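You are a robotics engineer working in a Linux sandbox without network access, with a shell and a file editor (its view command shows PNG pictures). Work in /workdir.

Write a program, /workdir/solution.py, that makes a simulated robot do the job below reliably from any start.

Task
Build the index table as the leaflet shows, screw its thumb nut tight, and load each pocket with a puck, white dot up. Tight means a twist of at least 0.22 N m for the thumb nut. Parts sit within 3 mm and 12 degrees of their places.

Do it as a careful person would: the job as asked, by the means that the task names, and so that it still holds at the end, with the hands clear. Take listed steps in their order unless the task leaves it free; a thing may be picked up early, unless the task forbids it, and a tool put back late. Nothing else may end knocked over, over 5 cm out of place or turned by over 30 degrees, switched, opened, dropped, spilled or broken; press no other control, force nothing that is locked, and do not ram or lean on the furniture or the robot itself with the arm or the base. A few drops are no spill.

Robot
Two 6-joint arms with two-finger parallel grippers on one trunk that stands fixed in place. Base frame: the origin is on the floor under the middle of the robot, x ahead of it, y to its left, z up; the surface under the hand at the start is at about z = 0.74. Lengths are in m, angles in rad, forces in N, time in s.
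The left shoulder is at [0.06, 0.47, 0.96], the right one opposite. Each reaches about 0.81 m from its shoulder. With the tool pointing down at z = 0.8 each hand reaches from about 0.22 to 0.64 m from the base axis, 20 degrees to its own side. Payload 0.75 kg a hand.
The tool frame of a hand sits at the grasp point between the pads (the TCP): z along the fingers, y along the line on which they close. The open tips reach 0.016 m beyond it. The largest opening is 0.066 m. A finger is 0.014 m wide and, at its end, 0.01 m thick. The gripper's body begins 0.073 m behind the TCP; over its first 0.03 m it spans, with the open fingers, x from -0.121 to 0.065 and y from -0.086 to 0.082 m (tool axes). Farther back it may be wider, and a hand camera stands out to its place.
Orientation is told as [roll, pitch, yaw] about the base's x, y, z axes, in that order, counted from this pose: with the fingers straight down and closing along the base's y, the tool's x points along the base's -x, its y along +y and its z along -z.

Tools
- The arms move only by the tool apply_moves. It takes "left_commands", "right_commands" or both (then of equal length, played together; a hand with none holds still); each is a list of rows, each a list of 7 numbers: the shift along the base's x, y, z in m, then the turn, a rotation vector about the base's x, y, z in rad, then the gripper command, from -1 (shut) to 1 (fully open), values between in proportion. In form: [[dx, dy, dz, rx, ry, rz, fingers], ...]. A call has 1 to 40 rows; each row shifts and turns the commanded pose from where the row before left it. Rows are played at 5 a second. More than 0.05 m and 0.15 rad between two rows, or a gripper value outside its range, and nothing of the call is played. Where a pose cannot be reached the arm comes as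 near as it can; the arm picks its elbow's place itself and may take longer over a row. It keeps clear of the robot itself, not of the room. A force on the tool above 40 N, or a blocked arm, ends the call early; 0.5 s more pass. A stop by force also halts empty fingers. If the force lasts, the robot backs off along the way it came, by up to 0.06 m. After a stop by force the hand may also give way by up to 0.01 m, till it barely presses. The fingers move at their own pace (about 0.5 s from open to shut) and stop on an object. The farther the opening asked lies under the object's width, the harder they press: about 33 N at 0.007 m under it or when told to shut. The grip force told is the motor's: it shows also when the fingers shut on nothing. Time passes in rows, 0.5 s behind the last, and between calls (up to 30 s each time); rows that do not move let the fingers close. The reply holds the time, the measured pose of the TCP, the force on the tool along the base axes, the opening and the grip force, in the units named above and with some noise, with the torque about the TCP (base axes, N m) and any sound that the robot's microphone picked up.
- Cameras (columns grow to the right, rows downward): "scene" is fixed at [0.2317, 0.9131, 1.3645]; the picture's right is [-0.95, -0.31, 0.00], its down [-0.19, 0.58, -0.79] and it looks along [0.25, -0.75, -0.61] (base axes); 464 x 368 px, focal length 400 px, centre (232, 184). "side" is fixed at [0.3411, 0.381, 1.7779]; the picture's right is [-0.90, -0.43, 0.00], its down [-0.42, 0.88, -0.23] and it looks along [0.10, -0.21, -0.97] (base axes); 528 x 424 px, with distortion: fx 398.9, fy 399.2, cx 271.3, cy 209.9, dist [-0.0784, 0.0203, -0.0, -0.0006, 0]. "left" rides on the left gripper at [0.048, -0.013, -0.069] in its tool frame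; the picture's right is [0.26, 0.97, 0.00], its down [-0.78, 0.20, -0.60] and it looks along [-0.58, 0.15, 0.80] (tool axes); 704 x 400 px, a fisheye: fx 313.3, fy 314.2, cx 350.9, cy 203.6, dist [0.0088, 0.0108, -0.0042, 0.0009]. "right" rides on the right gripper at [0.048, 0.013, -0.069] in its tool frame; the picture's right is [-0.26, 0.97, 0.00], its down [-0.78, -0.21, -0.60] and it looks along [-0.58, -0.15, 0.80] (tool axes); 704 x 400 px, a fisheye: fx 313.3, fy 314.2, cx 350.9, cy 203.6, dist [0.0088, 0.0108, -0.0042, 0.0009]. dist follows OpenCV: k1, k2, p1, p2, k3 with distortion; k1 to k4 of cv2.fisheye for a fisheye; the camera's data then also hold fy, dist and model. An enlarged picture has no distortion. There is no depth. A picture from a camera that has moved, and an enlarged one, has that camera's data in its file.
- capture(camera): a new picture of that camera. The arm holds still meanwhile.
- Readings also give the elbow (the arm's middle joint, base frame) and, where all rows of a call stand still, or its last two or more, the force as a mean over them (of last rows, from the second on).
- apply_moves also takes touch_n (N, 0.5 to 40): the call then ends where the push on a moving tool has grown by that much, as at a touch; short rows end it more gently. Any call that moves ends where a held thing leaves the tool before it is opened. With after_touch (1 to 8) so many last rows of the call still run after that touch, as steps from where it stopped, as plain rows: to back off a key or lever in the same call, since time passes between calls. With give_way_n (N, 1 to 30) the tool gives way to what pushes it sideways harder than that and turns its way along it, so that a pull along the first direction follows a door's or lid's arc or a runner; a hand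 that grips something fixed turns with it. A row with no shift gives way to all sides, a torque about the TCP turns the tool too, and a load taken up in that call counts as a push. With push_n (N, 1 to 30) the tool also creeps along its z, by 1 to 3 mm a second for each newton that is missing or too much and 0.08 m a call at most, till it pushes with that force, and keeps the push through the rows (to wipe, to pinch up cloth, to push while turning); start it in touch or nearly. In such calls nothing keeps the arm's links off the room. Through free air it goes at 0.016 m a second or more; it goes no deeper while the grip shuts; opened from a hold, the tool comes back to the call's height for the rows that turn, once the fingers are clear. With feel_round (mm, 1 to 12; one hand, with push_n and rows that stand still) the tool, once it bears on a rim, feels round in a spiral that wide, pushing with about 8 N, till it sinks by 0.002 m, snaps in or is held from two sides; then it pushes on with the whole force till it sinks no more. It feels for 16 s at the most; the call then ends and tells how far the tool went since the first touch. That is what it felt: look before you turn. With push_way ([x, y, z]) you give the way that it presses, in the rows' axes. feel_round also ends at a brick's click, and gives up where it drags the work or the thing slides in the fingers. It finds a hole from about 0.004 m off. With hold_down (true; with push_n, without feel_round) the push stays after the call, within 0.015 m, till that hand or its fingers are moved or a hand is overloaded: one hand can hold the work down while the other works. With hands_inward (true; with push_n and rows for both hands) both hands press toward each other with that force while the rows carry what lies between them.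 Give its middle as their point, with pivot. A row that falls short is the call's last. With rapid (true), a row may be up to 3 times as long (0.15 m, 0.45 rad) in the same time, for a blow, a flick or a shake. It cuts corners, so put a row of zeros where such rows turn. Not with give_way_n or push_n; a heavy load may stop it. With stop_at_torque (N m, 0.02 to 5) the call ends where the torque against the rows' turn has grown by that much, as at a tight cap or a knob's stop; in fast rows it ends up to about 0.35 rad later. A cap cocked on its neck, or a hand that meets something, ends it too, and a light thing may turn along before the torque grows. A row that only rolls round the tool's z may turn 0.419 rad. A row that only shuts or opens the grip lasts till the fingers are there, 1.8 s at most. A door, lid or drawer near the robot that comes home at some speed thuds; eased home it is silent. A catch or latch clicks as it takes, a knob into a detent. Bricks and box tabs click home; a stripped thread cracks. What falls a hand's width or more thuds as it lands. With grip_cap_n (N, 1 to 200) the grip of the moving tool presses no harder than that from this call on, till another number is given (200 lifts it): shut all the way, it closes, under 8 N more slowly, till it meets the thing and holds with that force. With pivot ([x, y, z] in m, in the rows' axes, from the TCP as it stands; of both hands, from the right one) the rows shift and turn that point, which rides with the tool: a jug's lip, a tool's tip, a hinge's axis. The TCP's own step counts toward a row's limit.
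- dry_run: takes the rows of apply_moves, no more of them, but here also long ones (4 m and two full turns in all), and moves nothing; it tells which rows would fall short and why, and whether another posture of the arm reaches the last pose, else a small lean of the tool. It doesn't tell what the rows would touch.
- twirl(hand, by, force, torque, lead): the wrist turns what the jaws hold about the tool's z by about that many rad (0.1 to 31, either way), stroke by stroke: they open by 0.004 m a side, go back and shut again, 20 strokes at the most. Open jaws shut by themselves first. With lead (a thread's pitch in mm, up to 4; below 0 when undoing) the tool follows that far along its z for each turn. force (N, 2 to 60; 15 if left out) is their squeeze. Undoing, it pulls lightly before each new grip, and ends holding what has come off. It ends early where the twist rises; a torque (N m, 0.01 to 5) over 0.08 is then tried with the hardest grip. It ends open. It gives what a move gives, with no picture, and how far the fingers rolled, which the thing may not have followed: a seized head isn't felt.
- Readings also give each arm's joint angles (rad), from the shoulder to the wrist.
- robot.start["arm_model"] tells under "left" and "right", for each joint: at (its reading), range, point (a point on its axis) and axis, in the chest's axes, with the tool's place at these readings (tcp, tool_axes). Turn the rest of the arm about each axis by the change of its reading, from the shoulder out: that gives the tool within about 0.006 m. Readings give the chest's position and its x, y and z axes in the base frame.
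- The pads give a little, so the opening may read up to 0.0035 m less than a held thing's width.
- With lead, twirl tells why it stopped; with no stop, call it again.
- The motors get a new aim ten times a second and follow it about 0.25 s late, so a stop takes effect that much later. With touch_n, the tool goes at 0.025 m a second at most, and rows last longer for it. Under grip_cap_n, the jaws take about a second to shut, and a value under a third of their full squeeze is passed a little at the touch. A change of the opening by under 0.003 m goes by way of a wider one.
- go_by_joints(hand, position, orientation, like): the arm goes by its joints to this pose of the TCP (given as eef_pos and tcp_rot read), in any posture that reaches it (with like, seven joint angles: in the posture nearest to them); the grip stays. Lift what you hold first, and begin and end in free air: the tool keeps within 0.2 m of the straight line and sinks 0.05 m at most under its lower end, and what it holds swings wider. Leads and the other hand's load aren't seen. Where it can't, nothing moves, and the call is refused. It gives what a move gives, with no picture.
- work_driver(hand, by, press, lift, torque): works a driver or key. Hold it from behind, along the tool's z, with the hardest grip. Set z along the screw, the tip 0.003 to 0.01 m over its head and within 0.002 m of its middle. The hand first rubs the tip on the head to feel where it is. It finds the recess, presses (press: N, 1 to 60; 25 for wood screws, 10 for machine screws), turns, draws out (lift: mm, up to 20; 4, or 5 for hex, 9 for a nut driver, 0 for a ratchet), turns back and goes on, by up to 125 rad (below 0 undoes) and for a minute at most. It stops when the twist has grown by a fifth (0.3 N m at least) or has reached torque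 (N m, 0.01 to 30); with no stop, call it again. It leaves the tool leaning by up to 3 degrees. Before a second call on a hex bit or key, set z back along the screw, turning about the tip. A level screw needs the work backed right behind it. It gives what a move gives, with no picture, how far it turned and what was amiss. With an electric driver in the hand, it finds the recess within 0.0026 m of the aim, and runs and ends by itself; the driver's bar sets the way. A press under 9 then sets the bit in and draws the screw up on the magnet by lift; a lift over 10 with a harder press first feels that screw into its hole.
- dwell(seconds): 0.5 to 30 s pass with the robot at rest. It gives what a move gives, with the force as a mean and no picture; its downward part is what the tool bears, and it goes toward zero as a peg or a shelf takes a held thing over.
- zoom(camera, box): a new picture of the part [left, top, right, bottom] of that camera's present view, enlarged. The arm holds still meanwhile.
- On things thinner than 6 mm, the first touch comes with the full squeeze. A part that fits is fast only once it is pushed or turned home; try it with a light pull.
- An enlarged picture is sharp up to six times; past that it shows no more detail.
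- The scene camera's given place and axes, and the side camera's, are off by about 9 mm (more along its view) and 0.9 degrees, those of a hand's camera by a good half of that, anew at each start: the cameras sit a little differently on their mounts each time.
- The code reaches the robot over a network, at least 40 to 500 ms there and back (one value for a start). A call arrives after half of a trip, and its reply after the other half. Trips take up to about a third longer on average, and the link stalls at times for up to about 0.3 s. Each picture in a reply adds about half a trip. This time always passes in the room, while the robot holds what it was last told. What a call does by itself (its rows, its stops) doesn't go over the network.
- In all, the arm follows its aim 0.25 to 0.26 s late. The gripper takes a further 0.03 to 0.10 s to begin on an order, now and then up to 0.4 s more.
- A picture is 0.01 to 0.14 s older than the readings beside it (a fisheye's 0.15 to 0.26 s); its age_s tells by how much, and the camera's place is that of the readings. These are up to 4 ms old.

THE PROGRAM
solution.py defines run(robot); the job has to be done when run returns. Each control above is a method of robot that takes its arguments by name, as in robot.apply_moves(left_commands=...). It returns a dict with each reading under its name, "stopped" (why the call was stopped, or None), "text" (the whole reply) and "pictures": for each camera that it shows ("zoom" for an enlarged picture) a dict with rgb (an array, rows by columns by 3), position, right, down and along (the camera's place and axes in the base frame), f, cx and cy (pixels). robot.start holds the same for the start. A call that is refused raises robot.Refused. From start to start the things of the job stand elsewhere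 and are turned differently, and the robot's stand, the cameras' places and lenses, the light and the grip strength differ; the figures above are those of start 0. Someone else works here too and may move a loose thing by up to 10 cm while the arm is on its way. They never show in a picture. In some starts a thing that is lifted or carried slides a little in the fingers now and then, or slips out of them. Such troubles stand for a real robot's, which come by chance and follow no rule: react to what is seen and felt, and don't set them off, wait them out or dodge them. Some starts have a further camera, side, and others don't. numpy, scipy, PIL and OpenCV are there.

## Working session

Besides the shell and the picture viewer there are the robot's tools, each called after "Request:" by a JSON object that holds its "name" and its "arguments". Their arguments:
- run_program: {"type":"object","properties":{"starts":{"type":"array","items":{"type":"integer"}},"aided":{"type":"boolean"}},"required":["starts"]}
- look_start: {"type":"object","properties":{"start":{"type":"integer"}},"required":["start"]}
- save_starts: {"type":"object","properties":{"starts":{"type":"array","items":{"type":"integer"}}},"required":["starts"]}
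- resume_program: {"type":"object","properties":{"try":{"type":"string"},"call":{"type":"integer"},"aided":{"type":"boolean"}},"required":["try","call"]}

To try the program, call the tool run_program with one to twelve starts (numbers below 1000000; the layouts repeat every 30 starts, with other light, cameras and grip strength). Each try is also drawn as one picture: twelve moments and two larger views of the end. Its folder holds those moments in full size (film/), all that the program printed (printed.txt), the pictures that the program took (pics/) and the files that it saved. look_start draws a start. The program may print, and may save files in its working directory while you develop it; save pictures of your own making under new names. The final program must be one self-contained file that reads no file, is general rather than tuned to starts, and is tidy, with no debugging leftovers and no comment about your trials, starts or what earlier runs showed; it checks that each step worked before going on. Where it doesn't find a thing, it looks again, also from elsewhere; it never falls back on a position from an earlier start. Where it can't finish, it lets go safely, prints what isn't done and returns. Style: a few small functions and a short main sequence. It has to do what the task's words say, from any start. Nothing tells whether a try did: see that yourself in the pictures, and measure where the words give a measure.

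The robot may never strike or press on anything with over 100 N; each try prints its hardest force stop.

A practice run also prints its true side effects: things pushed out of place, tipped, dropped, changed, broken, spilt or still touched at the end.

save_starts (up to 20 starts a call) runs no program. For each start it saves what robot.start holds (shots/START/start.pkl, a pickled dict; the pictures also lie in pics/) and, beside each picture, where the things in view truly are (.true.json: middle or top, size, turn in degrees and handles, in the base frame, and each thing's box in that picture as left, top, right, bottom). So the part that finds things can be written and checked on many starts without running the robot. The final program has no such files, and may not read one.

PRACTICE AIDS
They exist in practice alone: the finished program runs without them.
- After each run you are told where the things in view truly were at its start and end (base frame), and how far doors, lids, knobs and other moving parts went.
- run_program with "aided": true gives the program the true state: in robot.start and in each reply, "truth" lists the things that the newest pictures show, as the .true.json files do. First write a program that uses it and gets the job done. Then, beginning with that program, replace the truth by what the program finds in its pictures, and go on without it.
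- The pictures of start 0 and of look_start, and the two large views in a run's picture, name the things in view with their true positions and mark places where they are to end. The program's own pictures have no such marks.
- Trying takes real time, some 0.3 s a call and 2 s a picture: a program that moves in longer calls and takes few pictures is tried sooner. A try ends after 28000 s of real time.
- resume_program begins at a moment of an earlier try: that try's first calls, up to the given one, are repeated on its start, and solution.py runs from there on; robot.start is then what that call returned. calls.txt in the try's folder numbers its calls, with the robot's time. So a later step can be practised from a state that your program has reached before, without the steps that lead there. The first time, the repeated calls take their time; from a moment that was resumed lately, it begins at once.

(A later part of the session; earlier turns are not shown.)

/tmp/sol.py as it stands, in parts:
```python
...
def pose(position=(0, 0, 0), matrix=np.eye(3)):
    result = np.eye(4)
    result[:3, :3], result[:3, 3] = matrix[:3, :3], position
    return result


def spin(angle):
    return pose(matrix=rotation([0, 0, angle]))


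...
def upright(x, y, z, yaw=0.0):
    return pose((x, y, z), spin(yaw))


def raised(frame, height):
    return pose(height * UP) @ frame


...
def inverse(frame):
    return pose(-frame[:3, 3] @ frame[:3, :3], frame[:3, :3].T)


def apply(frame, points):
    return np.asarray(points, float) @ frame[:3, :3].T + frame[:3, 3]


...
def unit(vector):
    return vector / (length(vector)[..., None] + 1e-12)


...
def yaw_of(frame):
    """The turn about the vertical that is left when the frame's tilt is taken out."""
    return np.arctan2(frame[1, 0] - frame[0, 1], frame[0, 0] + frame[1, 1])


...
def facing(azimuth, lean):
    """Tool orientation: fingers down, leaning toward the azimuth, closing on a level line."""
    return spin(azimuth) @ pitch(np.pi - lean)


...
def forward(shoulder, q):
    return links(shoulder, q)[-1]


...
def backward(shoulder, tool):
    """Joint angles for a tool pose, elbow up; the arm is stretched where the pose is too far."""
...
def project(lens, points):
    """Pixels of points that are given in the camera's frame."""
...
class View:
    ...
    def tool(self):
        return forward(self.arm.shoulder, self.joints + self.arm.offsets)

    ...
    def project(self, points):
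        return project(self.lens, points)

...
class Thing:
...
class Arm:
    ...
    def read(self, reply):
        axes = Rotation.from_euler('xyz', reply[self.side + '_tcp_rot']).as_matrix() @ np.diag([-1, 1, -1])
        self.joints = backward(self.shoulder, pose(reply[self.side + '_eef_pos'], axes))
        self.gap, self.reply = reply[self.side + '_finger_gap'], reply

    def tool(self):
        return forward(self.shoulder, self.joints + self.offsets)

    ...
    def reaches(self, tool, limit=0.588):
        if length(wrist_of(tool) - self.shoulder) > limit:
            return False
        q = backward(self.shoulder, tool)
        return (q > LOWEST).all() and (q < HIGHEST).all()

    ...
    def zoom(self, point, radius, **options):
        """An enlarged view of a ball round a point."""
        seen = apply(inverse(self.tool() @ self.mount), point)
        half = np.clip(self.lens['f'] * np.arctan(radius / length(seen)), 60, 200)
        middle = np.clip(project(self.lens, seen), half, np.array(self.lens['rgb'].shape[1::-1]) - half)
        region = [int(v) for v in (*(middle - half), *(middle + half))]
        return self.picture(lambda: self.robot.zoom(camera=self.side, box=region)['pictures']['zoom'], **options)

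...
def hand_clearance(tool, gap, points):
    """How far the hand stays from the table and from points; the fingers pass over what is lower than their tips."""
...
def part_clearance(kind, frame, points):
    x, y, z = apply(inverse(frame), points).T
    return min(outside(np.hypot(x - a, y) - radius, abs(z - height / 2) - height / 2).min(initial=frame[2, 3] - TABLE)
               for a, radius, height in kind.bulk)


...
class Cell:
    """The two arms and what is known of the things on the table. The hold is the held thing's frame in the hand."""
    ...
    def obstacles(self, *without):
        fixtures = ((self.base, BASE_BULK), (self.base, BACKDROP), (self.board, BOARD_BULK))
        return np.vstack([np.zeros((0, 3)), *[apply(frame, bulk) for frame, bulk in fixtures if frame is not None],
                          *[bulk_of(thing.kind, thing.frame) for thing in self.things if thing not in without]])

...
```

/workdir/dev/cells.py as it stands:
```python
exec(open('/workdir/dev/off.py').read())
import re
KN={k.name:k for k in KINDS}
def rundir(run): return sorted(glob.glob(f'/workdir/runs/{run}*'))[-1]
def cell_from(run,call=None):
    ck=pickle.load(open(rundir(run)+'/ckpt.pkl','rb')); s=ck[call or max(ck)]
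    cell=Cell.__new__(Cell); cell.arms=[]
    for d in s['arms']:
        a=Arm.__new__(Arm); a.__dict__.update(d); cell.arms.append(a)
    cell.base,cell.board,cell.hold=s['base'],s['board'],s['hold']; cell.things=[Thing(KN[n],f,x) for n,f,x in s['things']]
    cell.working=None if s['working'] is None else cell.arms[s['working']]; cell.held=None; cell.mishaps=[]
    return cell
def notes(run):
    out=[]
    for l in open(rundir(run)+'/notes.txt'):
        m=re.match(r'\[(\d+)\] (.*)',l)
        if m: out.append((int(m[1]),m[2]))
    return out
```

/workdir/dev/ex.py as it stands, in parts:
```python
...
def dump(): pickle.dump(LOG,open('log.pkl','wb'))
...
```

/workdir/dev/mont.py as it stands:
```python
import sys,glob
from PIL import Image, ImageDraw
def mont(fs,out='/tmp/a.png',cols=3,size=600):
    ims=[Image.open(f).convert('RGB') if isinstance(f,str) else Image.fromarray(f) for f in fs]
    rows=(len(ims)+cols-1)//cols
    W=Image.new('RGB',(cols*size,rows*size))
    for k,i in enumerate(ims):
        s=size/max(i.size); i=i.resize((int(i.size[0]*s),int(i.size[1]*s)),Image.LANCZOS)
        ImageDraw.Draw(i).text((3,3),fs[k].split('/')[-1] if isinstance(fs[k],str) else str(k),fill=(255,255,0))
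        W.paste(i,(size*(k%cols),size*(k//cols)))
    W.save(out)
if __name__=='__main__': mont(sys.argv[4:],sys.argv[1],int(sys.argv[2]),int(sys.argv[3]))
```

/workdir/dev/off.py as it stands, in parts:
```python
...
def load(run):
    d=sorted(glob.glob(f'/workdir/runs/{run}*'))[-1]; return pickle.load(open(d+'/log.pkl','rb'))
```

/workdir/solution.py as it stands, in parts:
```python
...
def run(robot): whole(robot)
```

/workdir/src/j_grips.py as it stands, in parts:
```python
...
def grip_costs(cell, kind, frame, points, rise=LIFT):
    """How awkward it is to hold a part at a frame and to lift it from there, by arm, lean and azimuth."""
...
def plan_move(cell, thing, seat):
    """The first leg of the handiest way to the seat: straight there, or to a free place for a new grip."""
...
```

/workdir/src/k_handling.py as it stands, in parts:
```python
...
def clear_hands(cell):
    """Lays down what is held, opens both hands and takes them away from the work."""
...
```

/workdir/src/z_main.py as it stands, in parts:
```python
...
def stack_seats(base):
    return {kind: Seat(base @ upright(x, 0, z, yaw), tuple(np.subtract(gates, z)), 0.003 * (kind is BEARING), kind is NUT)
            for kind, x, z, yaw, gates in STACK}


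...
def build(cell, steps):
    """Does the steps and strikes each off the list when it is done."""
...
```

```bash
cd /workdir; cat dev/plantest.py
```

```text
exec(open('/workdir/dev/off.py').read())
L=pickle.load(open('/workdir/dev/layouts.pkl','rb'))
class R: start=pickle.load(open('/workdir/shots/9/start.pkl','rb'))
KN={k.name:k for k in KINDS}
SEATS = {BEARING: (0, 0.030, 0, (0.037,), 0.003), SPINDLE: (0, 0.017, TURN / 8, (0.041,), 0), CRANK: (0.05, 0.040, 0, (0.065,), 0),
 CROSS: (0, 0.045, TURN / 8, (0.128, 0.1085, 0.054), 0), SLEEVE: (0, 0.067, 0, (0.128, 0.1085), 0), DISC: (0, 0.083, TURN / 8, (0.128, 0.1085), 0),
 WASHER: (0, 0.111, 0, (0.128,), 0), NUT: (0, 0.127, 0, (0.128,), 0)}
note=lambda *a: None
for n in map(int,sys.argv[1:]):
    l=L[n]; cell=Cell(R); cell.base=upright(*l['base'],TABLE,-np.pi/2); t=time.time()
    for th in l['things']:
        c=th['centre']; yaw=np.radians(th['yaw'])
        if th['name']=='peg board': cell.board=upright(c[0],c[1],TABLE,yaw)@pose((.0675,0,0))
        elif th['name'] in KN:
            k=KN[th['name']]; f=upright(c[0],c[1],c[2]-k.height/2,yaw)
            if k is CRANK: f=f@pose((-.0085,0,0))
            cell.things.append(Thing(k,f))
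    out=[]
    steps=[(k,Seat(cell.base@upright(x,0,z,yaw),tuple(g-z for g in gates),drop)) for k,(x,z,yaw,gates,drop) in SEATS.items()]
    steps+=[(PUCK,Seat(cell.base@spin(k*TURN/4)@pose((.0557,0,.089)),(.006,))) for k in range(4)]
    for k,seat in steps:
        th=cell.all(k,False)[0]; s=k.name.split()[-1]+':'
        for _ in range(3):
            leg=plan_move(cell,th,seat)
            if leg is None: s+='NONE'; break
            s+=' %s%.1f(%.1f)'%(leg.arm.side[0],np.pi-tilt_of(leg.hand),leg.cost); th.frame=leg.seat.frame
            if apart(th.frame,seat.frame)<1e-4: break
        th.frame=seat.frame; th.fitted=True; out.append(s)
    print(n,'; '.join(out),round(time.time()-t),flush=True)
```

```bash
cd /workdir; cat > dev/drysim.py <<'EOF'
"""the whole sequence on true layouts with ideal arms: checks plans, ways and clearances"""
exec(open('/workdir/dev/off.py').read())
L=pickle.load(open('/workdir/dev/layouts.pkl','rb'))
class R: start=pickle.load(open('/workdir/shots/9/start.pkl','rb'))
KN={k.name:k for k in KINDS}; OUT=[]; C=[None]; WORST=[]; TGT=[None]; ROT=[0]
def note(*a):
    if a[0]=='plan': OUT.append('%s:%s%.1f(%.1f)'%(a[1].split()[-1],a[2][0],a[7],a[4]))
    if a[0]=='stroke plan': OUT.append('stroke:%s%.1f(%.1f)'%(a[1][0],a[3],a[2]))
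    if a[0]=='stroke': ROT[0]+=1
checkpoint=lambda *a:None
def drive(s,goals,touching=False,force=0,rest=True,**o):
    c=C[0]; who=[sys._getframe(k).f_code.co_name for k in (1,2,3)]
    pts=c.obstacles(c.held,TGT[0])
    for q in goals:
        t=forward(s.shoulder,q); r=hand_clearance(t,s.gap,pts)+.004
        if c.held and 'go' in who: r=min(r,part_clearance(c.held.kind,raised(t@c.hold,.003),pts)+.003)
        lim=(q<LOWEST-.03).any() or (q>HIGHEST+.03).any()
        if (r<0.001 and 'dip' not in who) or lim: WORST.append((round(float(r),4),lim and q.round(2).tolist(),who[1:],OUT[-1:] ))
    if 'orbit' in who and force==1.0: s.tw=getattr(s,'tw',0)+abs(yaw_of(forward(s.shoulder,goals[-1])@inverse(s.tool())))
    s.joints=goals[-1]
Arm.drive=drive; Arm.play=lambda *a,**k:None; Arm.push=lambda s:0; Arm.twist=lambda s:.1 if s.tw<38 else .6
def grip(s,o): s.opening=o; s.gap=o or TGT[0].kind.width
Arm.grip=grip
measure=lambda arm,kind,frame,heights=0:frame; measure_held=lambda *a:True
_ap=approach
def approach(cell,arm,thing,hand):
    TGT[0]=None; r=_ap(cell,arm,thing,hand); TGT[0]=thing; return r
_sa=set_aside
def set_aside(cell,thing): OUT.append('aside:'+thing.kind.name); return _sa(cell,thing)
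calibrate=lambda c:None; search=lambda c:None
for n in map(int,sys.argv[1:]):
    l=L[n]; cell=C[0]=Cell(R); cell.base=upright(*l['base'],TABLE,-np.pi/2); t=time.time(); OUT.clear(); WORST.clear(); ROT[0]=0
    for th in l['things']:
        c=th['centre']; yaw=np.radians(th['yaw'])
        if th['name']=='peg board': cell.board=upright(c[0],c[1],TABLE,yaw)@pose((.0675,0,0))
        elif th['name'] in KN:
            k=KN[th['name']]; f=upright(c[0],c[1],c[2]-k.height/2,yaw)
            if k is CRANK: f=f@pose((-.0085,0,0))
            cell.things.append(Thing(k,f))
    steps=[k for k in KINDS for _ in range(k.count)]
    try: build(cell,steps); TGT[0]=None; clear_hands(cell)
    except Trouble as e: OUT.append('FAIL '+str(e))
    print(n,' '.join(OUT),'strokes',ROT[0],'%ds'%(time.time()-t),flush=True)
    seen=set()
    for w in sorted(WORST,key=lambda w:w[0]):
        key=str(w[2:])
        if key not in seen: seen.add(key); print('    ',w)
EOF
(python3 dev/drysim.py 0 1 2 3 4 5 6 7 8 9 > /tmp/d1.txt 2>&1 &  python3 dev/drysim.py 10 11 12 13 14 15 16 17 18 19 > /tmp/d2.txt 2>&1 ; wait) & sleep 240; cat /tmp/d1.txt /tmp/d2.txt
```

```text
0 bearing:l0.3(2.3) spindle:r0.5(1.8) spindle:l0.0(0.1) crank:r0.0(0.1) crank:l0.0(0.5) cross:l0.3(1.4) sleeve:l0.1(0.5) disc:l0.0(0.1) washer:r0.0(0.3) washer:l0.0(0.1) nut:l0.4(3.1) stroke:l0.0(0.4) puck:l0.1(1.0) puck:l0.1(0.7) puck:l0.0(0.0) puck:l0.0(0.1) strokes 7 89s
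1 bearing:r0.4(1.8) bearing:l0.1(0.6) spindle:r0.6(2.3) crank:r0.4(2.4) cross:l0.3(1.5) sleeve:l0.2(0.8) disc:l0.2(1.0) washer:l0.2(0.9) nut:l0.4(3.4) stroke:l0.4(2.0) puck:l0.4(4.8) puck:r0.4(2.0) puck:l0.0(0.1) puck:l0.0(0.2) strokes 17 66s
2 aside:work puck bearing:l0.2(1.2) spindle:r0.3(1.1) crank:r0.1(0.5) cross:r0.3(1.4) sleeve:l0.1(1.2) disc:l0.2(0.9) washer:r0.3(1.4) nut:l0.3(3.1) stroke:l0.4(2.0) puck:r0.4(2.4) puck:l0.0(0.2) puck:l0.0(0.3) puck:l0.4(4.9) strokes 18 69s
10 bearing:l0.3(3.0) spindle:r0.0(0.1) spindle:l0.0(0.1) crank:l0.1(1.1) cross:l0.0(0.2) sleeve:l0.0(0.0) disc:l0.0(0.0) washer:r0.5(1.7) washer:l0.0(0.0) nut:l0.0(0.4) stroke:l0.0(0.3) puck:l0.3(1.9) puck:l0.0(0.0) puck:l0.2(1.3) puck:l0.0(0.0) strokes 7 96s
11 aside:work puck bearing:l0.0(0.1) spindle:l0.9(3.6) crank:l0.6(4.6) cross:l0.0(0.2) sleeve:l0.1(0.5) disc:l0.0(0.0) washer:r0.3(1.1) washer:l0.0(0.0) nut:l0.2(1.3) stroke:l0.0(0.3) puck:l0.2(1.1) puck:l0.0(0.4) puck:l0.1(0.8) puck:l0.0(0.0) strokes 7 77s
```

```bash
cd /workdir; sleep 420; cat /tmp/d1.txt /tmp/d2.txt; cat > /tmp/p.py <<'EOF'
exec(open('/workdir/dev/cells.py').read())
import cProfile,pstats
c=cell_from('025_start0',83); th=c.all(CRANK)[0]
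cProfile.run('plan_move(c,th,stack_seats(c.base)[CRANK])','/tmp/p'); pstats.Stats('/tmp/p').sort_stats('tottime').print_stats(14)
EOF
python3 /tmp/p.py | cut -c1-160
```

```text
0 bearing:l0.3(2.3) spindle:r0.5(1.8) spindle:l0.0(0.1) crank:r0.0(0.1) crank:l0.0(0.5) cross:l0.3(1.4) sleeve:l0.1(0.5) disc:l0.0(0.1) washer:r0.0(0.3) washer:l0.0(0.1) nut:l0.4(3.1) stroke:l0.0(0.4) puck:l0.1(1.0) puck:l0.1(0.7) puck:l0.0(0.0) puck:l0.0(0.1) strokes 7 89s
1 bearing:r0.4(1.8) bearing:l0.1(0.6) spindle:r0.6(2.3) crank:r0.4(2.4) cross:l0.3(1.5) sleeve:l0.2(0.8) disc:l0.2(1.0) washer:l0.2(0.9) nut:l0.4(3.4) stroke:l0.4(2.0) puck:l0.4(4.8) puck:r0.4(2.0) puck:l0.0(0.1) puck:l0.0(0.2) strokes 17 66s
2 aside:work puck bearing:l0.2(1.2) spindle:r0.3(1.1) crank:r0.1(0.5) cross:r0.3(1.4) sleeve:l0.1(1.2) disc:l0.2(0.9) washer:r0.3(1.4) nut:l0.3(3.1) stroke:l0.4(2.0) puck:r0.4(2.4) puck:l0.0(0.2) puck:l0.0(0.3) puck:l0.4(4.9) strokes 18 69s
3 aside:spacer sleeve bearing:r0.6(2.8) bearing:l0.0(0.1) spindle:r0.3(1.2) spindle:l0.0(0.1) crank:r0.1(0.7) crank:l0.2(1.3) cross:l0.3(1.5) sleeve:l0.0(0.0) disc:l0.0(0.1) washer:l0.0(0.0) nut:l0.3(2.1) stroke:l0.0(0.3) puck:l0.0(0.4) puck:l0.3(3.1) puck:l0.3(2.2) puck:l0.0(0.0) strokes 7 89s
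4 bearing:l0.0(0.7) spindle:l0.7(2.9) crank:l0.4(2.4) cross:l0.0(0.3) sleeve:l0.0(0.2) disc:l0.0(0.0) washer:r0.0(0.1) washer:l0.0(0.0) nut:l0.0(0.3) stroke:l0.0(0.3) puck:l0.2(0.8) puck:l0.0(0.1) puck:l0.0(0.2) puck:l0.0(0.1) strokes 7 69s
5 aside:clamp washer bearing:r0.2(0.8) bearing:l0.1(0.6) spindle:r0.6(2.4) crank:r0.5(3.9) cross:l0.3(inf) cross:l0.3(inf) cross:l0.3(inf) cross:l0.3(inf) cross:l0.3(inf) cross:l0.3(inf) cross:l0.3(inf) cross:l0.3(inf) cross:l0.3(inf) cross:l0.3(inf) FAIL the geneva cross is not fitted strokes 0 98s
6 aside:work puck bearing:l0.0(0.4) spindle:l0.4(1.8) crank:l0.0(0.4) cross:l0.0(0.3) sleeve:l0.0(0.0) disc:l0.0(0.0) washer:l0.0(0.0) nut:l0.0(0.5) stroke:l0.0(0.3) puck:l0.3(2.0) puck:l0.0(0.2) puck:l0.0(0.1) puck:l0.0(0.1) strokes 7 69s
7 bearing:l0.4(4.2) spindle:r0.7(2.7) crank:r0.9(3.5) crank:l0.0(0.4) cross:r0.0(0.0) cross:l0.3(2.0) sleeve:l0.0(0.1) disc:l0.0(0.1) washer:r0.4(1.5) washer:l0.2(1.0) nut:l0.5(3.6) stroke:l0.0(0.3) puck:l0.1(1.1) puck:l0.0(0.1) puck:l0.0(0.1) puck:l0.0(0.2) strokes 7 90s
10 bearing:l0.3(3.0) spindle:r0.0(0.1) spindle:l0.0(0.1) crank:l0.1(1.1) cross:l0.0(0.2) sleeve:l0.0(0.0) disc:l0.0(0.0) washer:r0.5(1.7) washer:l0.0(0.0) nut:l0.0(0.4) stroke:l0.0(0.3) puck:l0.3(1.9) puck:l0.0(0.0) puck:l0.2(1.3) puck:l0.0(0.0) strokes 7 96s
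11 aside:work puck bearing:l0.0(0.1) spindle:l0.9(3.6) crank:l0.6(4.6) cross:l0.0(0.2) sleeve:l0.1(0.5) disc:l0.0(0.0) washer:r0.3(1.1) washer:l0.0(0.0) nut:l0.2(1.3) stroke:l0.0(0.3) puck:l0.2(1.1) puck:l0.0(0.4) puck:l0.1(0.8) puck:l0.0(0.0) strokes 7 77s
12 bearing:l0.5(3.9) spindle:r0.0(0.2) spindle:l0.0(0.1) crank:l0.3(2.1) cross:l0.0(0.2) sleeve:l0.1(0.5) disc:l0.0(0.0) washer:r0.0(0.0) washer:l0.0(0.0) nut:r0.6(2.2) nut:l0.0(0.3) stroke:l0.0(0.3) puck:l0.3(1.6) puck:l0.0(0.1) puck:l0.0(0.2) puck:l0.0(0.1) strokes 7 95s
13 aside:clamp washer aside:thumb nut bearing:l0.0(0.1) spindle:r1.0(3.8) crank:r0.2(0.7) crank:l0.0(0.3) cross:l0.0(0.4) sleeve:l0.3(1.9) disc:l0.0(0.1) washer:l0.0(0.1) nut:l0.1(0.8) stroke:l0.0(0.3) puck:l0.3(1.8) puck:l0.0(0.1) puck:l0.0(0.1) puck:l0.0(0.0) strokes 7 84s
14 aside:work puck bearing:l0.0(0.1) spindle:r0.9(3.6) spindle:l0.0(0.1) crank:r0.5(2.0) crank:l0.2(1.1) cross:l0.4(2.1) sleeve:l0.0(0.5) disc:l0.0(0.1) washer:r0.4(1.5) washer:l0.0(0.0) nut:l0.0(0.3) stroke:l0.0(0.3) puck:l0.0(0.2) puck:l0.0(0.1) puck:l0.0(0.1) puck:l0.0(0.1) strokes 7 74s
15 aside:work puck bearing:l0.0(0.2) spindle:r0.9(3.4) crank:r0.0(0.1) crank:l0.3(1.8) cross:l0.2(1.1) sleeve:r0.0(0.1) sleeve:l0.0(0.2) disc:l0.0(0.4) washer:l0.4(2.0) nut:l0.1(1.4) stroke:l0.1(1.2) puck:l0.3(1.5) puck:l0.0(0.1) puck:l0.3(1.7) puck:l0.2(1.3) strokes 12 67s
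16 bearing:r0.6(4.8) spindle:r0.6(2.3) crank:r0.4(2.2) cross:l0.5(2.7) sleeve:l0.3(1.4) disc:l0.2(0.9) washer:l0.2(1.1) nut:r0.0(0.0) nut:l0.3(2.9) stroke:l0.4(2.0) puck:l0.3(1.8) puck:l0.3(1.8) puck:l0.4(4.6) puck:r0.4(2.0) strokes 17 75s
17 bearing:l0.1(1.1) spindle:r0.3(1.1) crank:r0.3(2.6) cross:r0.3(1.4) sleeve:l0.2(1.1) disc:l0.2(0.9) washer:r0.6(4.3) nut:r0.4(4.0) stroke:l0.3(1.9) puck:l0.4(4.6) puck:r0.1(0.6) puck:l0.0(0.3) puck:r0.0(0.2) puck:l0.0(0.3) strokes 18 78s
plan drive crank right cost 0.27 2.53 lean 0.0 [0.3344 0.0323 0.74  ]
Mon Dec 21 13:36:00 2026    /tmp/p

         1173090 function calls (1173087 primitive calls) in 11.110 seconds

   Ordered by: internal time
   List reduced from 195 to 14 due to restriction <14>

   ncalls  tottime  percall  cumtime  percall filename:lineno(function)
    10157    2.345    0.000    3.856    0.000 /workdir/src/h_cell.py:35(hand_clearance)
     7910    1.034    0.000    2.684    0.000 /workdir/src/a_math.py:143(backward)
    86525    0.881    0.000    0.881    0.000 {method 'reduce' of 'numpy.ufunc' objects}
    22311    0.637    0.000    0.637    0.000 {Rodrigues}
    23431    0.545    0.000    0.664    0.000 /workdir/src/a_math.py:75(apply)
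     5616    0.477    0.000    9.917    0.002 /workdir/src/j_grips.py:46(awkwardness)
    51594    0.459    0.000    1.050    0.000 /workdir/src/a_math.py:39(pose)
     5050    0.299    0.000    0.747    0.000 /workdir/src/h_cell.py:54(sight_clearance)
    18485    0.248    0.000    0.587    0.000 /workdir/src/a_math.py:57(raised)
    60885    0.225    0.000    0.225    0.000 {built-in method builtins.abs}
    18636    0.201    0.000    0.201    0.000 /workdir/src/a_math.py:139(wrist_of)
```

```bash
cd /workdir; cat /tmp/d1.txt /tmp/d2.txt | grep -E "^(8|9|18|19) |^  "; cat > /tmp/p.py <<'EOF'
exec(open('/workdir/dev/cells.py').read())
L=pickle.load(open('/workdir/dev/layouts.pkl','rb'))
print(L[5]['base'],[(t['name'],t['centre'],t['yaw'],t.get('tilt')) for t in L[5]['things']])
c=cell_from('025_start5',143); th=c.all(CROSS)[0]; print(th.frame, inverse(c.base)@th.frame[:,3])
P=c.obstacles(th)
for name,pts in (('all',P),('no backdrop',P[len(BASE_BULK)+len(BACKDROP):].tolist()+P[:len(BASE_BULK)].tolist()),('none',np.array([[0,0,0.]]))):
    g=grip_costs(c,CROSS,th.frame,np.array(pts)); print(name,g.min(2).round(1))
EOF
python3 /tmp/p.py | cut -c1-900; python3 -c "
exec(open('/workdir/dev/off.py').read())
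mont([cv2.imread('/workdir/shots/5/pics/000_scene.png')[...,::-1],cv2.imread('/workdir/shots/5/pics/000_left.png')[...,::-1]],cols=2,size=900)"
```

```text
[0.5067 0.0653] [('ball bearing', [0.527, -0.076, 0.745], 35.0, 0), ('spindle', [0.47, -0.272, 0.803], -125.0, 0), ('geneva cross', [0.626, 0.013, 0.752], 118.0, 2), ('drive crank', [0.368, 0.095, 0.753], 15.0, 0), ('spacer sleeve', [0.327, -0.236, 0.748], 5.0, 0), ('index disc', [0.559, 0.23, 0.754], 1.0, 0), ('clamp washer', [0.334, -0.24, 0.76], -82.0, 0), ('work puck', [0.404, 0.425, 0.749], 122.0, 0), ('work puck', [0.424, 0.311, 0.749], 138.0, 0), ('work puck', [0.35, 0.202, 0.749], -63.0, 0), ('work puck', [0.323, -0.042, 0.749], 0.0, 0), ('thumb nut', [0.311, -0.106, 0.75], -87.0, 0), ('peg board', [0.509, -0.216, 0.754], -125.0, 0)]
[[ 0.8804 -0.4734  0.0271  0.623 ]
 [ 0.4738  0.8806 -0.0074  0.0167]
 [-0.0204  0.0193  0.9996  0.737 ]
 [ 0.      0.      0.      1.    ]] [ 0.0492  0.1226 -0.003   1.    ]
all [[inf inf inf inf inf inf inf inf inf inf inf inf inf]
 [inf inf inf inf inf inf inf inf inf inf inf inf inf]]
no backdrop [[inf inf inf inf inf inf inf inf inf inf inf inf inf]
 [inf inf inf inf inf inf inf inf inf inf inf inf inf]]
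none [[inf inf inf inf inf inf inf inf inf inf 1.4 1.5 2.5]
 [inf inf inf inf inf inf inf inf inf inf inf inf inf]]
```

View /tmp/a.png

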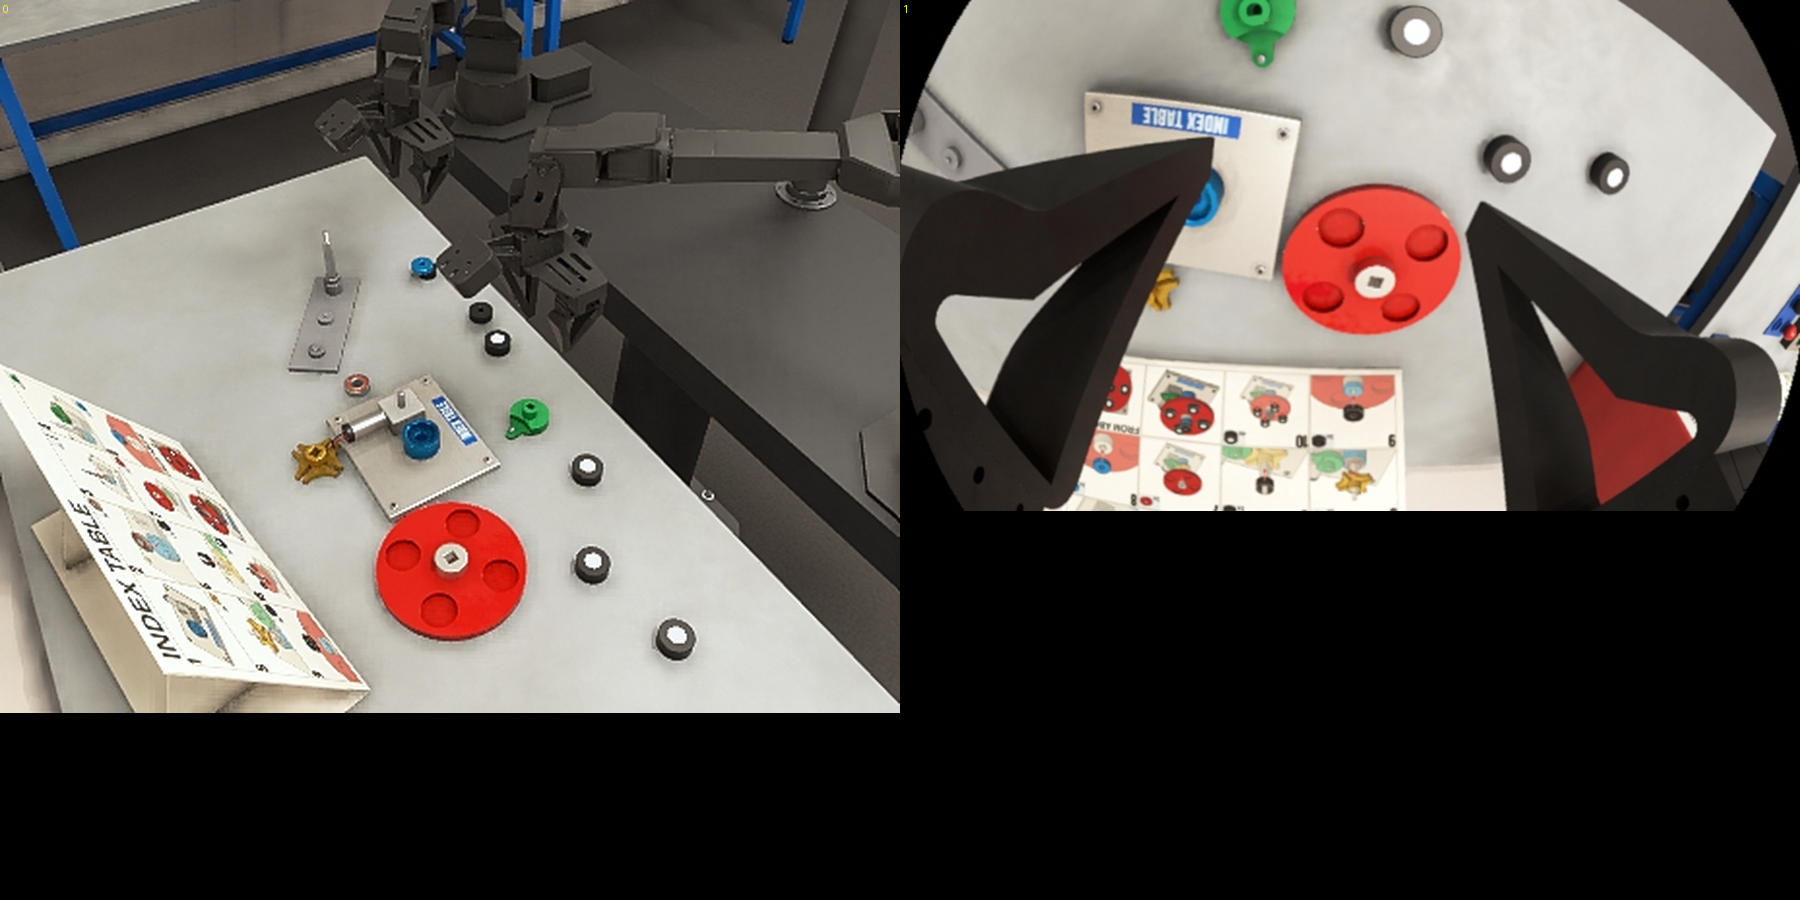

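```bash
cd /workdir; cp solution.py /tmp/sol_whole.py; cat solution.py; cat > solution.py <<'EOF'
exec(open('/workdir/dev/hook.py').read())
def run(robot):
    arm=Arm(robot,'left'); sc=robot.start['pictures']['scene']; out=[]
    eye=np.array(sc['position']); R=np.c_[sc['right'],sc['down'],sc['along']]
    p=np.array([0.36,0.42,1.0]); to=unit(eye-p)
    az=np.arctan2(to[1],to[0]); el=np.arcsin(to[2])
    poses=[]
    for roll in (0,np.pi/2,np.pi,-np.pi/2):
        poses.append(pose(p,facing(az+np.pi,-0*el)@spin(roll)))
    for roll in (0,np.pi/2,np.pi,-np.pi/2):
        poses.append(pose(p,facing(az,el)@spin(roll)))
    poses.append(pose(p+[0,.05,.05],facing(az,1.5)@spin(np.pi/2)))
    for k,t in enumerate(poses):
        q=backward(arm.shoulder,t); print(k,q,arm.reaches(t))
        if not arm.reaches(t): continue
        arm.drive(list(np.linspace(arm.joints,q,25)[1:]))
        if k==4: arm.grip(.037)
        c=apply(arm.tool(),(0,0,-.07)); u=project(sc,(c-eye)@R); h=95
        u=np.clip(u,h,np.array([464,368])-h)
        z=robot.zoom(camera='scene',box=[int(u[0]-h),int(u[1]-h),int(u[0]+h),int(u[1]+h)])['pictures']['zoom']
        out.append((z,arm.tool(),arm.gap))
    pickle.dump(out,open('hand.pkl','wb'))
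EOF
```

```text
exec(open('/workdir/dev/hook.py').read())
def run(robot): whole(robot)
```

Request:
{"name": "run_program", "arguments": {"starts": [0]}}

```text
start 0: the program ran to its end; ended at 67 s after 20 calls; force stops 0; side effects: none; picture: runs/026_start0/film.png
truly, at the start (base frame, m): ball bearing middle [0.63, 0.207, 0.757], turned 118.0 degrees; spindle middle [0.649, -0.161, 0.803], turned -74.0 degrees; geneva cross middle [0.483, 0.003, 0.751], turned -153.0 degrees; drive crank middle [0.382, -0.15, 0.753], turned -48.0 degrees; spacer sleeve middle [0.388, -0.03, 0.748], turned -159.0 degrees; index disc middle [0.568, 0.432, 0.754], turned -8.0 degrees; clamp washer middle [0.512, -0.097, 0.744], turned -175.0 degrees; work puck middle [0.395, 0.541, 0.749], turned -167.0 degrees; work puck middle [0.423, 0.407, 0.749], turned -80.0 degrees; work puck middle [0.357, 0.261, 0.749], turned 29.0 degrees; work puck middle [0.39, 0.115, 0.749], turned -15.0 degrees; thumb nut middle [0.46, 0.138, 0.75], turned -76.0 degrees; peg board middle [0.63, -0.096, 0.754], turned -74.0 degrees
truly, at the end (base frame, m): ball bearing middle [0.63, 0.207, 0.757], turned 118.0 degrees; spindle middle [0.649, -0.161, 0.803], turned -74.0 degrees; geneva cross middle [0.483, 0.003, 0.751], turned -153.0 degrees; drive crank middle [0.382, -0.15, 0.753], turned -48.0 degrees; spacer sleeve middle [0.388, -0.03, 0.748], turned -159.0 degrees; index disc middle [0.568, 0.432, 0.754], turned -8.0 degrees; clamp washer middle [0.512, -0.097, 0.744], turned -175.0 degrees; work puck middle [0.395, 0.541, 0.749], turned -167.0 degrees; work puck middle [0.423, 0.407, 0.749], turned -80.0 degrees; work puck middle [0.357, 0.261, 0.749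], turned 29.0 degrees; work puck middle [0.39, 0.115, 0.749], turned -15.0 degrees; thumb nut middle [0.46, 0.138, 0.75], turned -76.0 degrees; peg board middle [0.63, -0.096, 0.754], turned -74.0 degrees
0 [-0.1651 -0.1584 2.0 -0.0000 1.3 1.2] True
1 [-0.1651 -0.1584 2.0 -0.0000 1.3 2.7] True
2 [-0.1651 -0.1584 2.0 -0.0000 1.3 -2.0] True
3 [-0.1651 -0.1584 2.0 -0.0000 1.3 -0.4197] True
4 [-0.4583 0.0745 1.8 0.4589 1.7 -2.3] True
5 [-0.4583 0.0745 1.8 0.4589 1.7 -0.7608] True
6 [-0.4583 0.0745 1.8 0.4589 1.7 0.8100] True
7 [-0.4583 0.0745 1.8 0.4589 1.7 2.4] True
8 [-0.5033 0.3097 1.8 1.0 2.1 -0.7646] True
```

```bash
cd /workdir && ls src dev runs | head -100 && wc -l src/*.py && cat /tmp/d1.txt /tmp/d2.txt | tail -80
```

```text
dev:
__pycache__
build.py
cells.py
drysim.py
ex.py
geo.py
hook.py
last.sh
layouts.pkl
mont.py
off.py
old.py
pfit.py
plantest.py
show.py
sub.py
tomo.py

runs:
001_start0
003_start0
004_start0
005_start0
006_start0
006_start30
007_start1
007_start7
008_start2
008_start9
009_start2
010_start2
011_start9
012_start6
013_start6
014_start6
015_start6
016_start6
017_start6
018_start6
019_start6
020_start6
021_start6
022_start6
023_start6
024_start6
025_start0
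025_start1
025_start2
025_start3
025_start4
025_start5
025_start7
025_start9
026_start0

src:
a_math.py
b_shapes.py
c_vision.py
d_models.py
e_arm.py
f_finding.py
g_calib.py
h_cell.py
i_survey.py
j_grips.py
k_handling.py
l_nut.py
z_main.py
  154 src/a_math.py
   76 src/b_shapes.py
  140 src/c_vision.py
  108 src/d_models.py
  206 src/e_arm.py
  122 src/f_finding.py
  113 src/g_calib.py
  138 src/h_cell.py
  131 src/i_survey.py
  160 src/j_grips.py
  333 src/k_handling.py
   94 src/l_nut.py
   65 src/z_main.py
 1840 total
0 bearing:l0.3(2.3) spindle:r0.5(1.8) spindle:l0.0(0.1) crank:r0.0(0.1) crank:l0.0(0.5) cross:l0.3(1.4) sleeve:l0.1(0.5) disc:l0.0(0.1) washer:r0.0(0.3) washer:l0.0(0.1) nut:l0.4(3.1) stroke:l0.0(0.4) puck:l0.1(1.0) puck:l0.1(0.7) puck:l0.0(0.0) puck:l0.0(0.1) strokes 7 89s
1 bearing:r0.4(1.8) bearing:l0.1(0.6) spindle:r0.6(2.3) crank:r0.4(2.4) cross:l0.3(1.5) sleeve:l0.2(0.8) disc:l0.2(1.0) washer:l0.2(0.9) nut:l0.4(3.4) stroke:l0.4(2.0) puck:l0.4(4.8) puck:r0.4(2.0) puck:l0.0(0.1) puck:l0.0(0.2) strokes 17 66s
2 aside:work puck bearing:l0.2(1.2) spindle:r0.3(1.1) crank:r0.1(0.5) cross:r0.3(1.4) sleeve:l0.1(1.2) disc:l0.2(0.9) washer:r0.3(1.4) nut:l0.3(3.1) stroke:l0.4(2.0) puck:r0.4(2.4) puck:l0.0(0.2) puck:l0.0(0.3) puck:l0.4(4.9) strokes 18 69s
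3 aside:spacer sleeve bearing:r0.6(2.8) bearing:l0.0(0.1) spindle:r0.3(1.2) spindle:l0.0(0.1) crank:r0.1(0.7) crank:l0.2(1.3) cross:l0.3(1.5) sleeve:l0.0(0.0) disc:l0.0(0.1) washer:l0.0(0.0) nut:l0.3(2.1) stroke:l0.0(0.3) puck:l0.0(0.4) puck:l0.3(3.1) puck:l0.3(2.2) puck:l0.0(0.0) strokes 7 89s
4 bearing:l0.0(0.7) spindle:l0.7(2.9) crank:l0.4(2.4) cross:l0.0(0.3) sleeve:l0.0(0.2) disc:l0.0(0.0) washer:r0.0(0.1) washer:l0.0(0.0) nut:l0.0(0.3) stroke:l0.0(0.3) puck:l0.2(0.8) puck:l0.0(0.1) puck:l0.0(0.2) puck:l0.0(0.1) strokes 7 69s
5 aside:clamp washer bearing:r0.2(0.8) bearing:l0.1(0.6) spindle:r0.6(2.4) crank:r0.5(3.9) cross:l0.3(inf) cross:l0.3(inf) cross:l0.3(inf) cross:l0.3(inf) cross:l0.3(inf) cross:l0.3(inf) cross:l0.3(inf) cross:l0.3(inf) cross:l0.3(inf) cross:l0.3(inf) FAIL the geneva cross is not fitted strokes 0 98s
6 aside:work puck bearing:l0.0(0.4) spindle:l0.4(1.8) crank:l0.0(0.4) cross:l0.0(0.3) sleeve:l0.0(0.0) disc:l0.0(0.0) washer:l0.0(0.0) nut:l0.0(0.5) stroke:l0.0(0.3) puck:l0.3(2.0) puck:l0.0(0.2) puck:l0.0(0.1) puck:l0.0(0.1) strokes 7 69s
7 bearing:l0.4(4.2) spindle:r0.7(2.7) crank:r0.9(3.5) crank:l0.0(0.4) cross:r0.0(0.0) cross:l0.3(2.0) sleeve:l0.0(0.1) disc:l0.0(0.1) washer:r0.4(1.5) washer:l0.2(1.0) nut:l0.5(3.6) stroke:l0.0(0.3) puck:l0.1(1.1) puck:l0.0(0.1) puck:l0.0(0.1) puck:l0.0(0.2) strokes 7 90s
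8 bearing:l0.2(1.2) spindle:r0.3(1.2) spindle:l0.0(0.1) crank:r0.0(0.1) crank:l0.0(0.4) cross:l0.0(0.3) sleeve:r0.0(0.0) sleeve:l0.0(0.0) disc:l0.0(0.0) washer:r0.5(1.8) washer:l0.0(0.0) nut:r0.5(1.8) nut:l0.0(0.3) stroke:l0.0(0.3) puck:l0.0(0.2) puck:l0.2(1.3) puck:l0.0(0.5) puck:l0.0(0.0) strokes 7 103s
9 aside:work puck bearing:l0.0(0.1) spindle:l0.7(2.8) crank:r0.0(0.2) crank:l0.0(0.5) cross:l0.0(0.2) sleeve:l0.0(0.2) disc:l0.0(0.0) washer:l0.0(0.0) nut:l0.2(1.3) stroke:l0.0(0.3) puck:l0.3(1.7) puck:l0.0(0.1) puck:l0.0(0.1) puck:l0.0(0.0) strokes 7 63s
10 bearing:l0.3(3.0) spindle:r0.0(0.1) spindle:l0.0(0.1) crank:l0.1(1.1) cross:l0.0(0.2) sleeve:l0.0(0.0) disc:l0.0(0.0) washer:r0.5(1.7) washer:l0.0(0.0) nut:l0.0(0.4) stroke:l0.0(0.3) puck:l0.3(1.9) puck:l0.0(0.0) puck:l0.2(1.3) puck:l0.0(0.0) strokes 7 96s
11 aside:work puck bearing:l0.0(0.1) spindle:l0.9(3.6) crank:l0.6(4.6) cross:l0.0(0.2) sleeve:l0.1(0.5) disc:l0.0(0.0) washer:r0.3(1.1) washer:l0.0(0.0) nut:l0.2(1.3) stroke:l0.0(0.3) puck:l0.2(1.1) puck:l0.0(0.4) puck:l0.1(0.8) puck:l0.0(0.0) strokes 7 77s
12 bearing:l0.5(3.9) spindle:r0.0(0.2) spindle:l0.0(0.1) crank:l0.3(2.1) cross:l0.0(0.2) sleeve:l0.1(0.5) disc:l0.0(0.0) washer:r0.0(0.0) washer:l0.0(0.0) nut:r0.6(2.2) nut:l0.0(0.3) stroke:l0.0(0.3) puck:l0.3(1.6) puck:l0.0(0.1) puck:l0.0(0.2) puck:l0.0(0.1) strokes 7 95s
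13 aside:clamp washer aside:thumb nut bearing:l0.0(0.1) spindle:r1.0(3.8) crank:r0.2(0.7) crank:l0.0(0.3) cross:l0.0(0.4) sleeve:l0.3(1.9) disc:l0.0(0.1) washer:l0.0(0.1) nut:l0.1(0.8) stroke:l0.0(0.3) puck:l0.3(1.8) puck:l0.0(0.1) puck:l0.0(0.1) puck:l0.0(0.0) strokes 7 84s
14 aside:work puck bearing:l0.0(0.1) spindle:r0.9(3.6) spindle:l0.0(0.1) crank:r0.5(2.0) crank:l0.2(1.1) cross:l0.4(2.1) sleeve:l0.0(0.5) disc:l0.0(0.1) washer:r0.4(1.5) washer:l0.0(0.0) nut:l0.0(0.3) stroke:l0.0(0.3) puck:l0.0(0.2) puck:l0.0(0.1) puck:l0.0(0.1) puck:l0.0(0.1) strokes 7 74s
15 aside:work puck bearing:l0.0(0.2) spindle:r0.9(3.4) crank:r0.0(0.1) crank:l0.3(1.8) cross:l0.2(1.1) sleeve:r0.0(0.1) sleeve:l0.0(0.2) disc:l0.0(0.4) washer:l0.4(2.0) nut:l0.1(1.4) stroke:l0.1(1.2) puck:l0.3(1.5) puck:l0.0(0.1) puck:l0.3(1.7) puck:l0.2(1.3) strokes 12 67s
16 bearing:r0.6(4.8) spindle:r0.6(2.3) crank:r0.4(2.2) cross:l0.5(2.7) sleeve:l0.3(1.4) disc:l0.2(0.9) washer:l0.2(1.1) nut:r0.0(0.0) nut:l0.3(2.9) stroke:l0.4(2.0) puck:l0.3(1.8) puck:l0.3(1.8) puck:l0.4(4.6) puck:r0.4(2.0) strokes 17 75s
17 bearing:l0.1(1.1) spindle:r0.3(1.1) crank:r0.3(2.6) cross:r0.3(1.4) sleeve:l0.2(1.1) disc:l0.2(0.9) washer:r0.6(4.3) nut:r0.4(4.0) stroke:l0.3(1.9) puck:l0.4(4.6) puck:r0.1(0.6) puck:l0.0(0.3) puck:r0.0(0.2) puck:l0.0(0.3) strokes 18 78s
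18 bearing:r0.0(0.3) bearing:l0.0(0.2) spindle:r0.7(2.6) crank:r0.0(0.1) crank:l0.1(0.8) cross:l0.0(0.3) sleeve:r0.0(0.0) sleeve:l0.0(0.0) disc:l0.0(0.1) washer:r0.0(0.1) washer:l0.0(0.0) nut:l0.1(1.4) stroke:l0.0(0.3) puck:l0.2(1.2) puck:l0.0(0.2) puck:l0.0(0.2) puck:l0.0(0.4) strokes 7 99s
19 bearing:l0.3(2.8) spindle:r0.9(3.4) crank:r0.0(0.1) crank:l0.3(1.8) cross:l0.1(0.7) sleeve:l0.0(0.1) disc:l0.0(0.2) washer:r0.3(1.1) washer:l0.0(0.2) nut:r0.0(0.0) nut:l0.0(0.5) stroke:l0.0(0.5) puck:l0.5(3.0) puck:l0.3(1.6) puck:l0.1(1.6) puck:l0.2(1.0) strokes 7 93s
```

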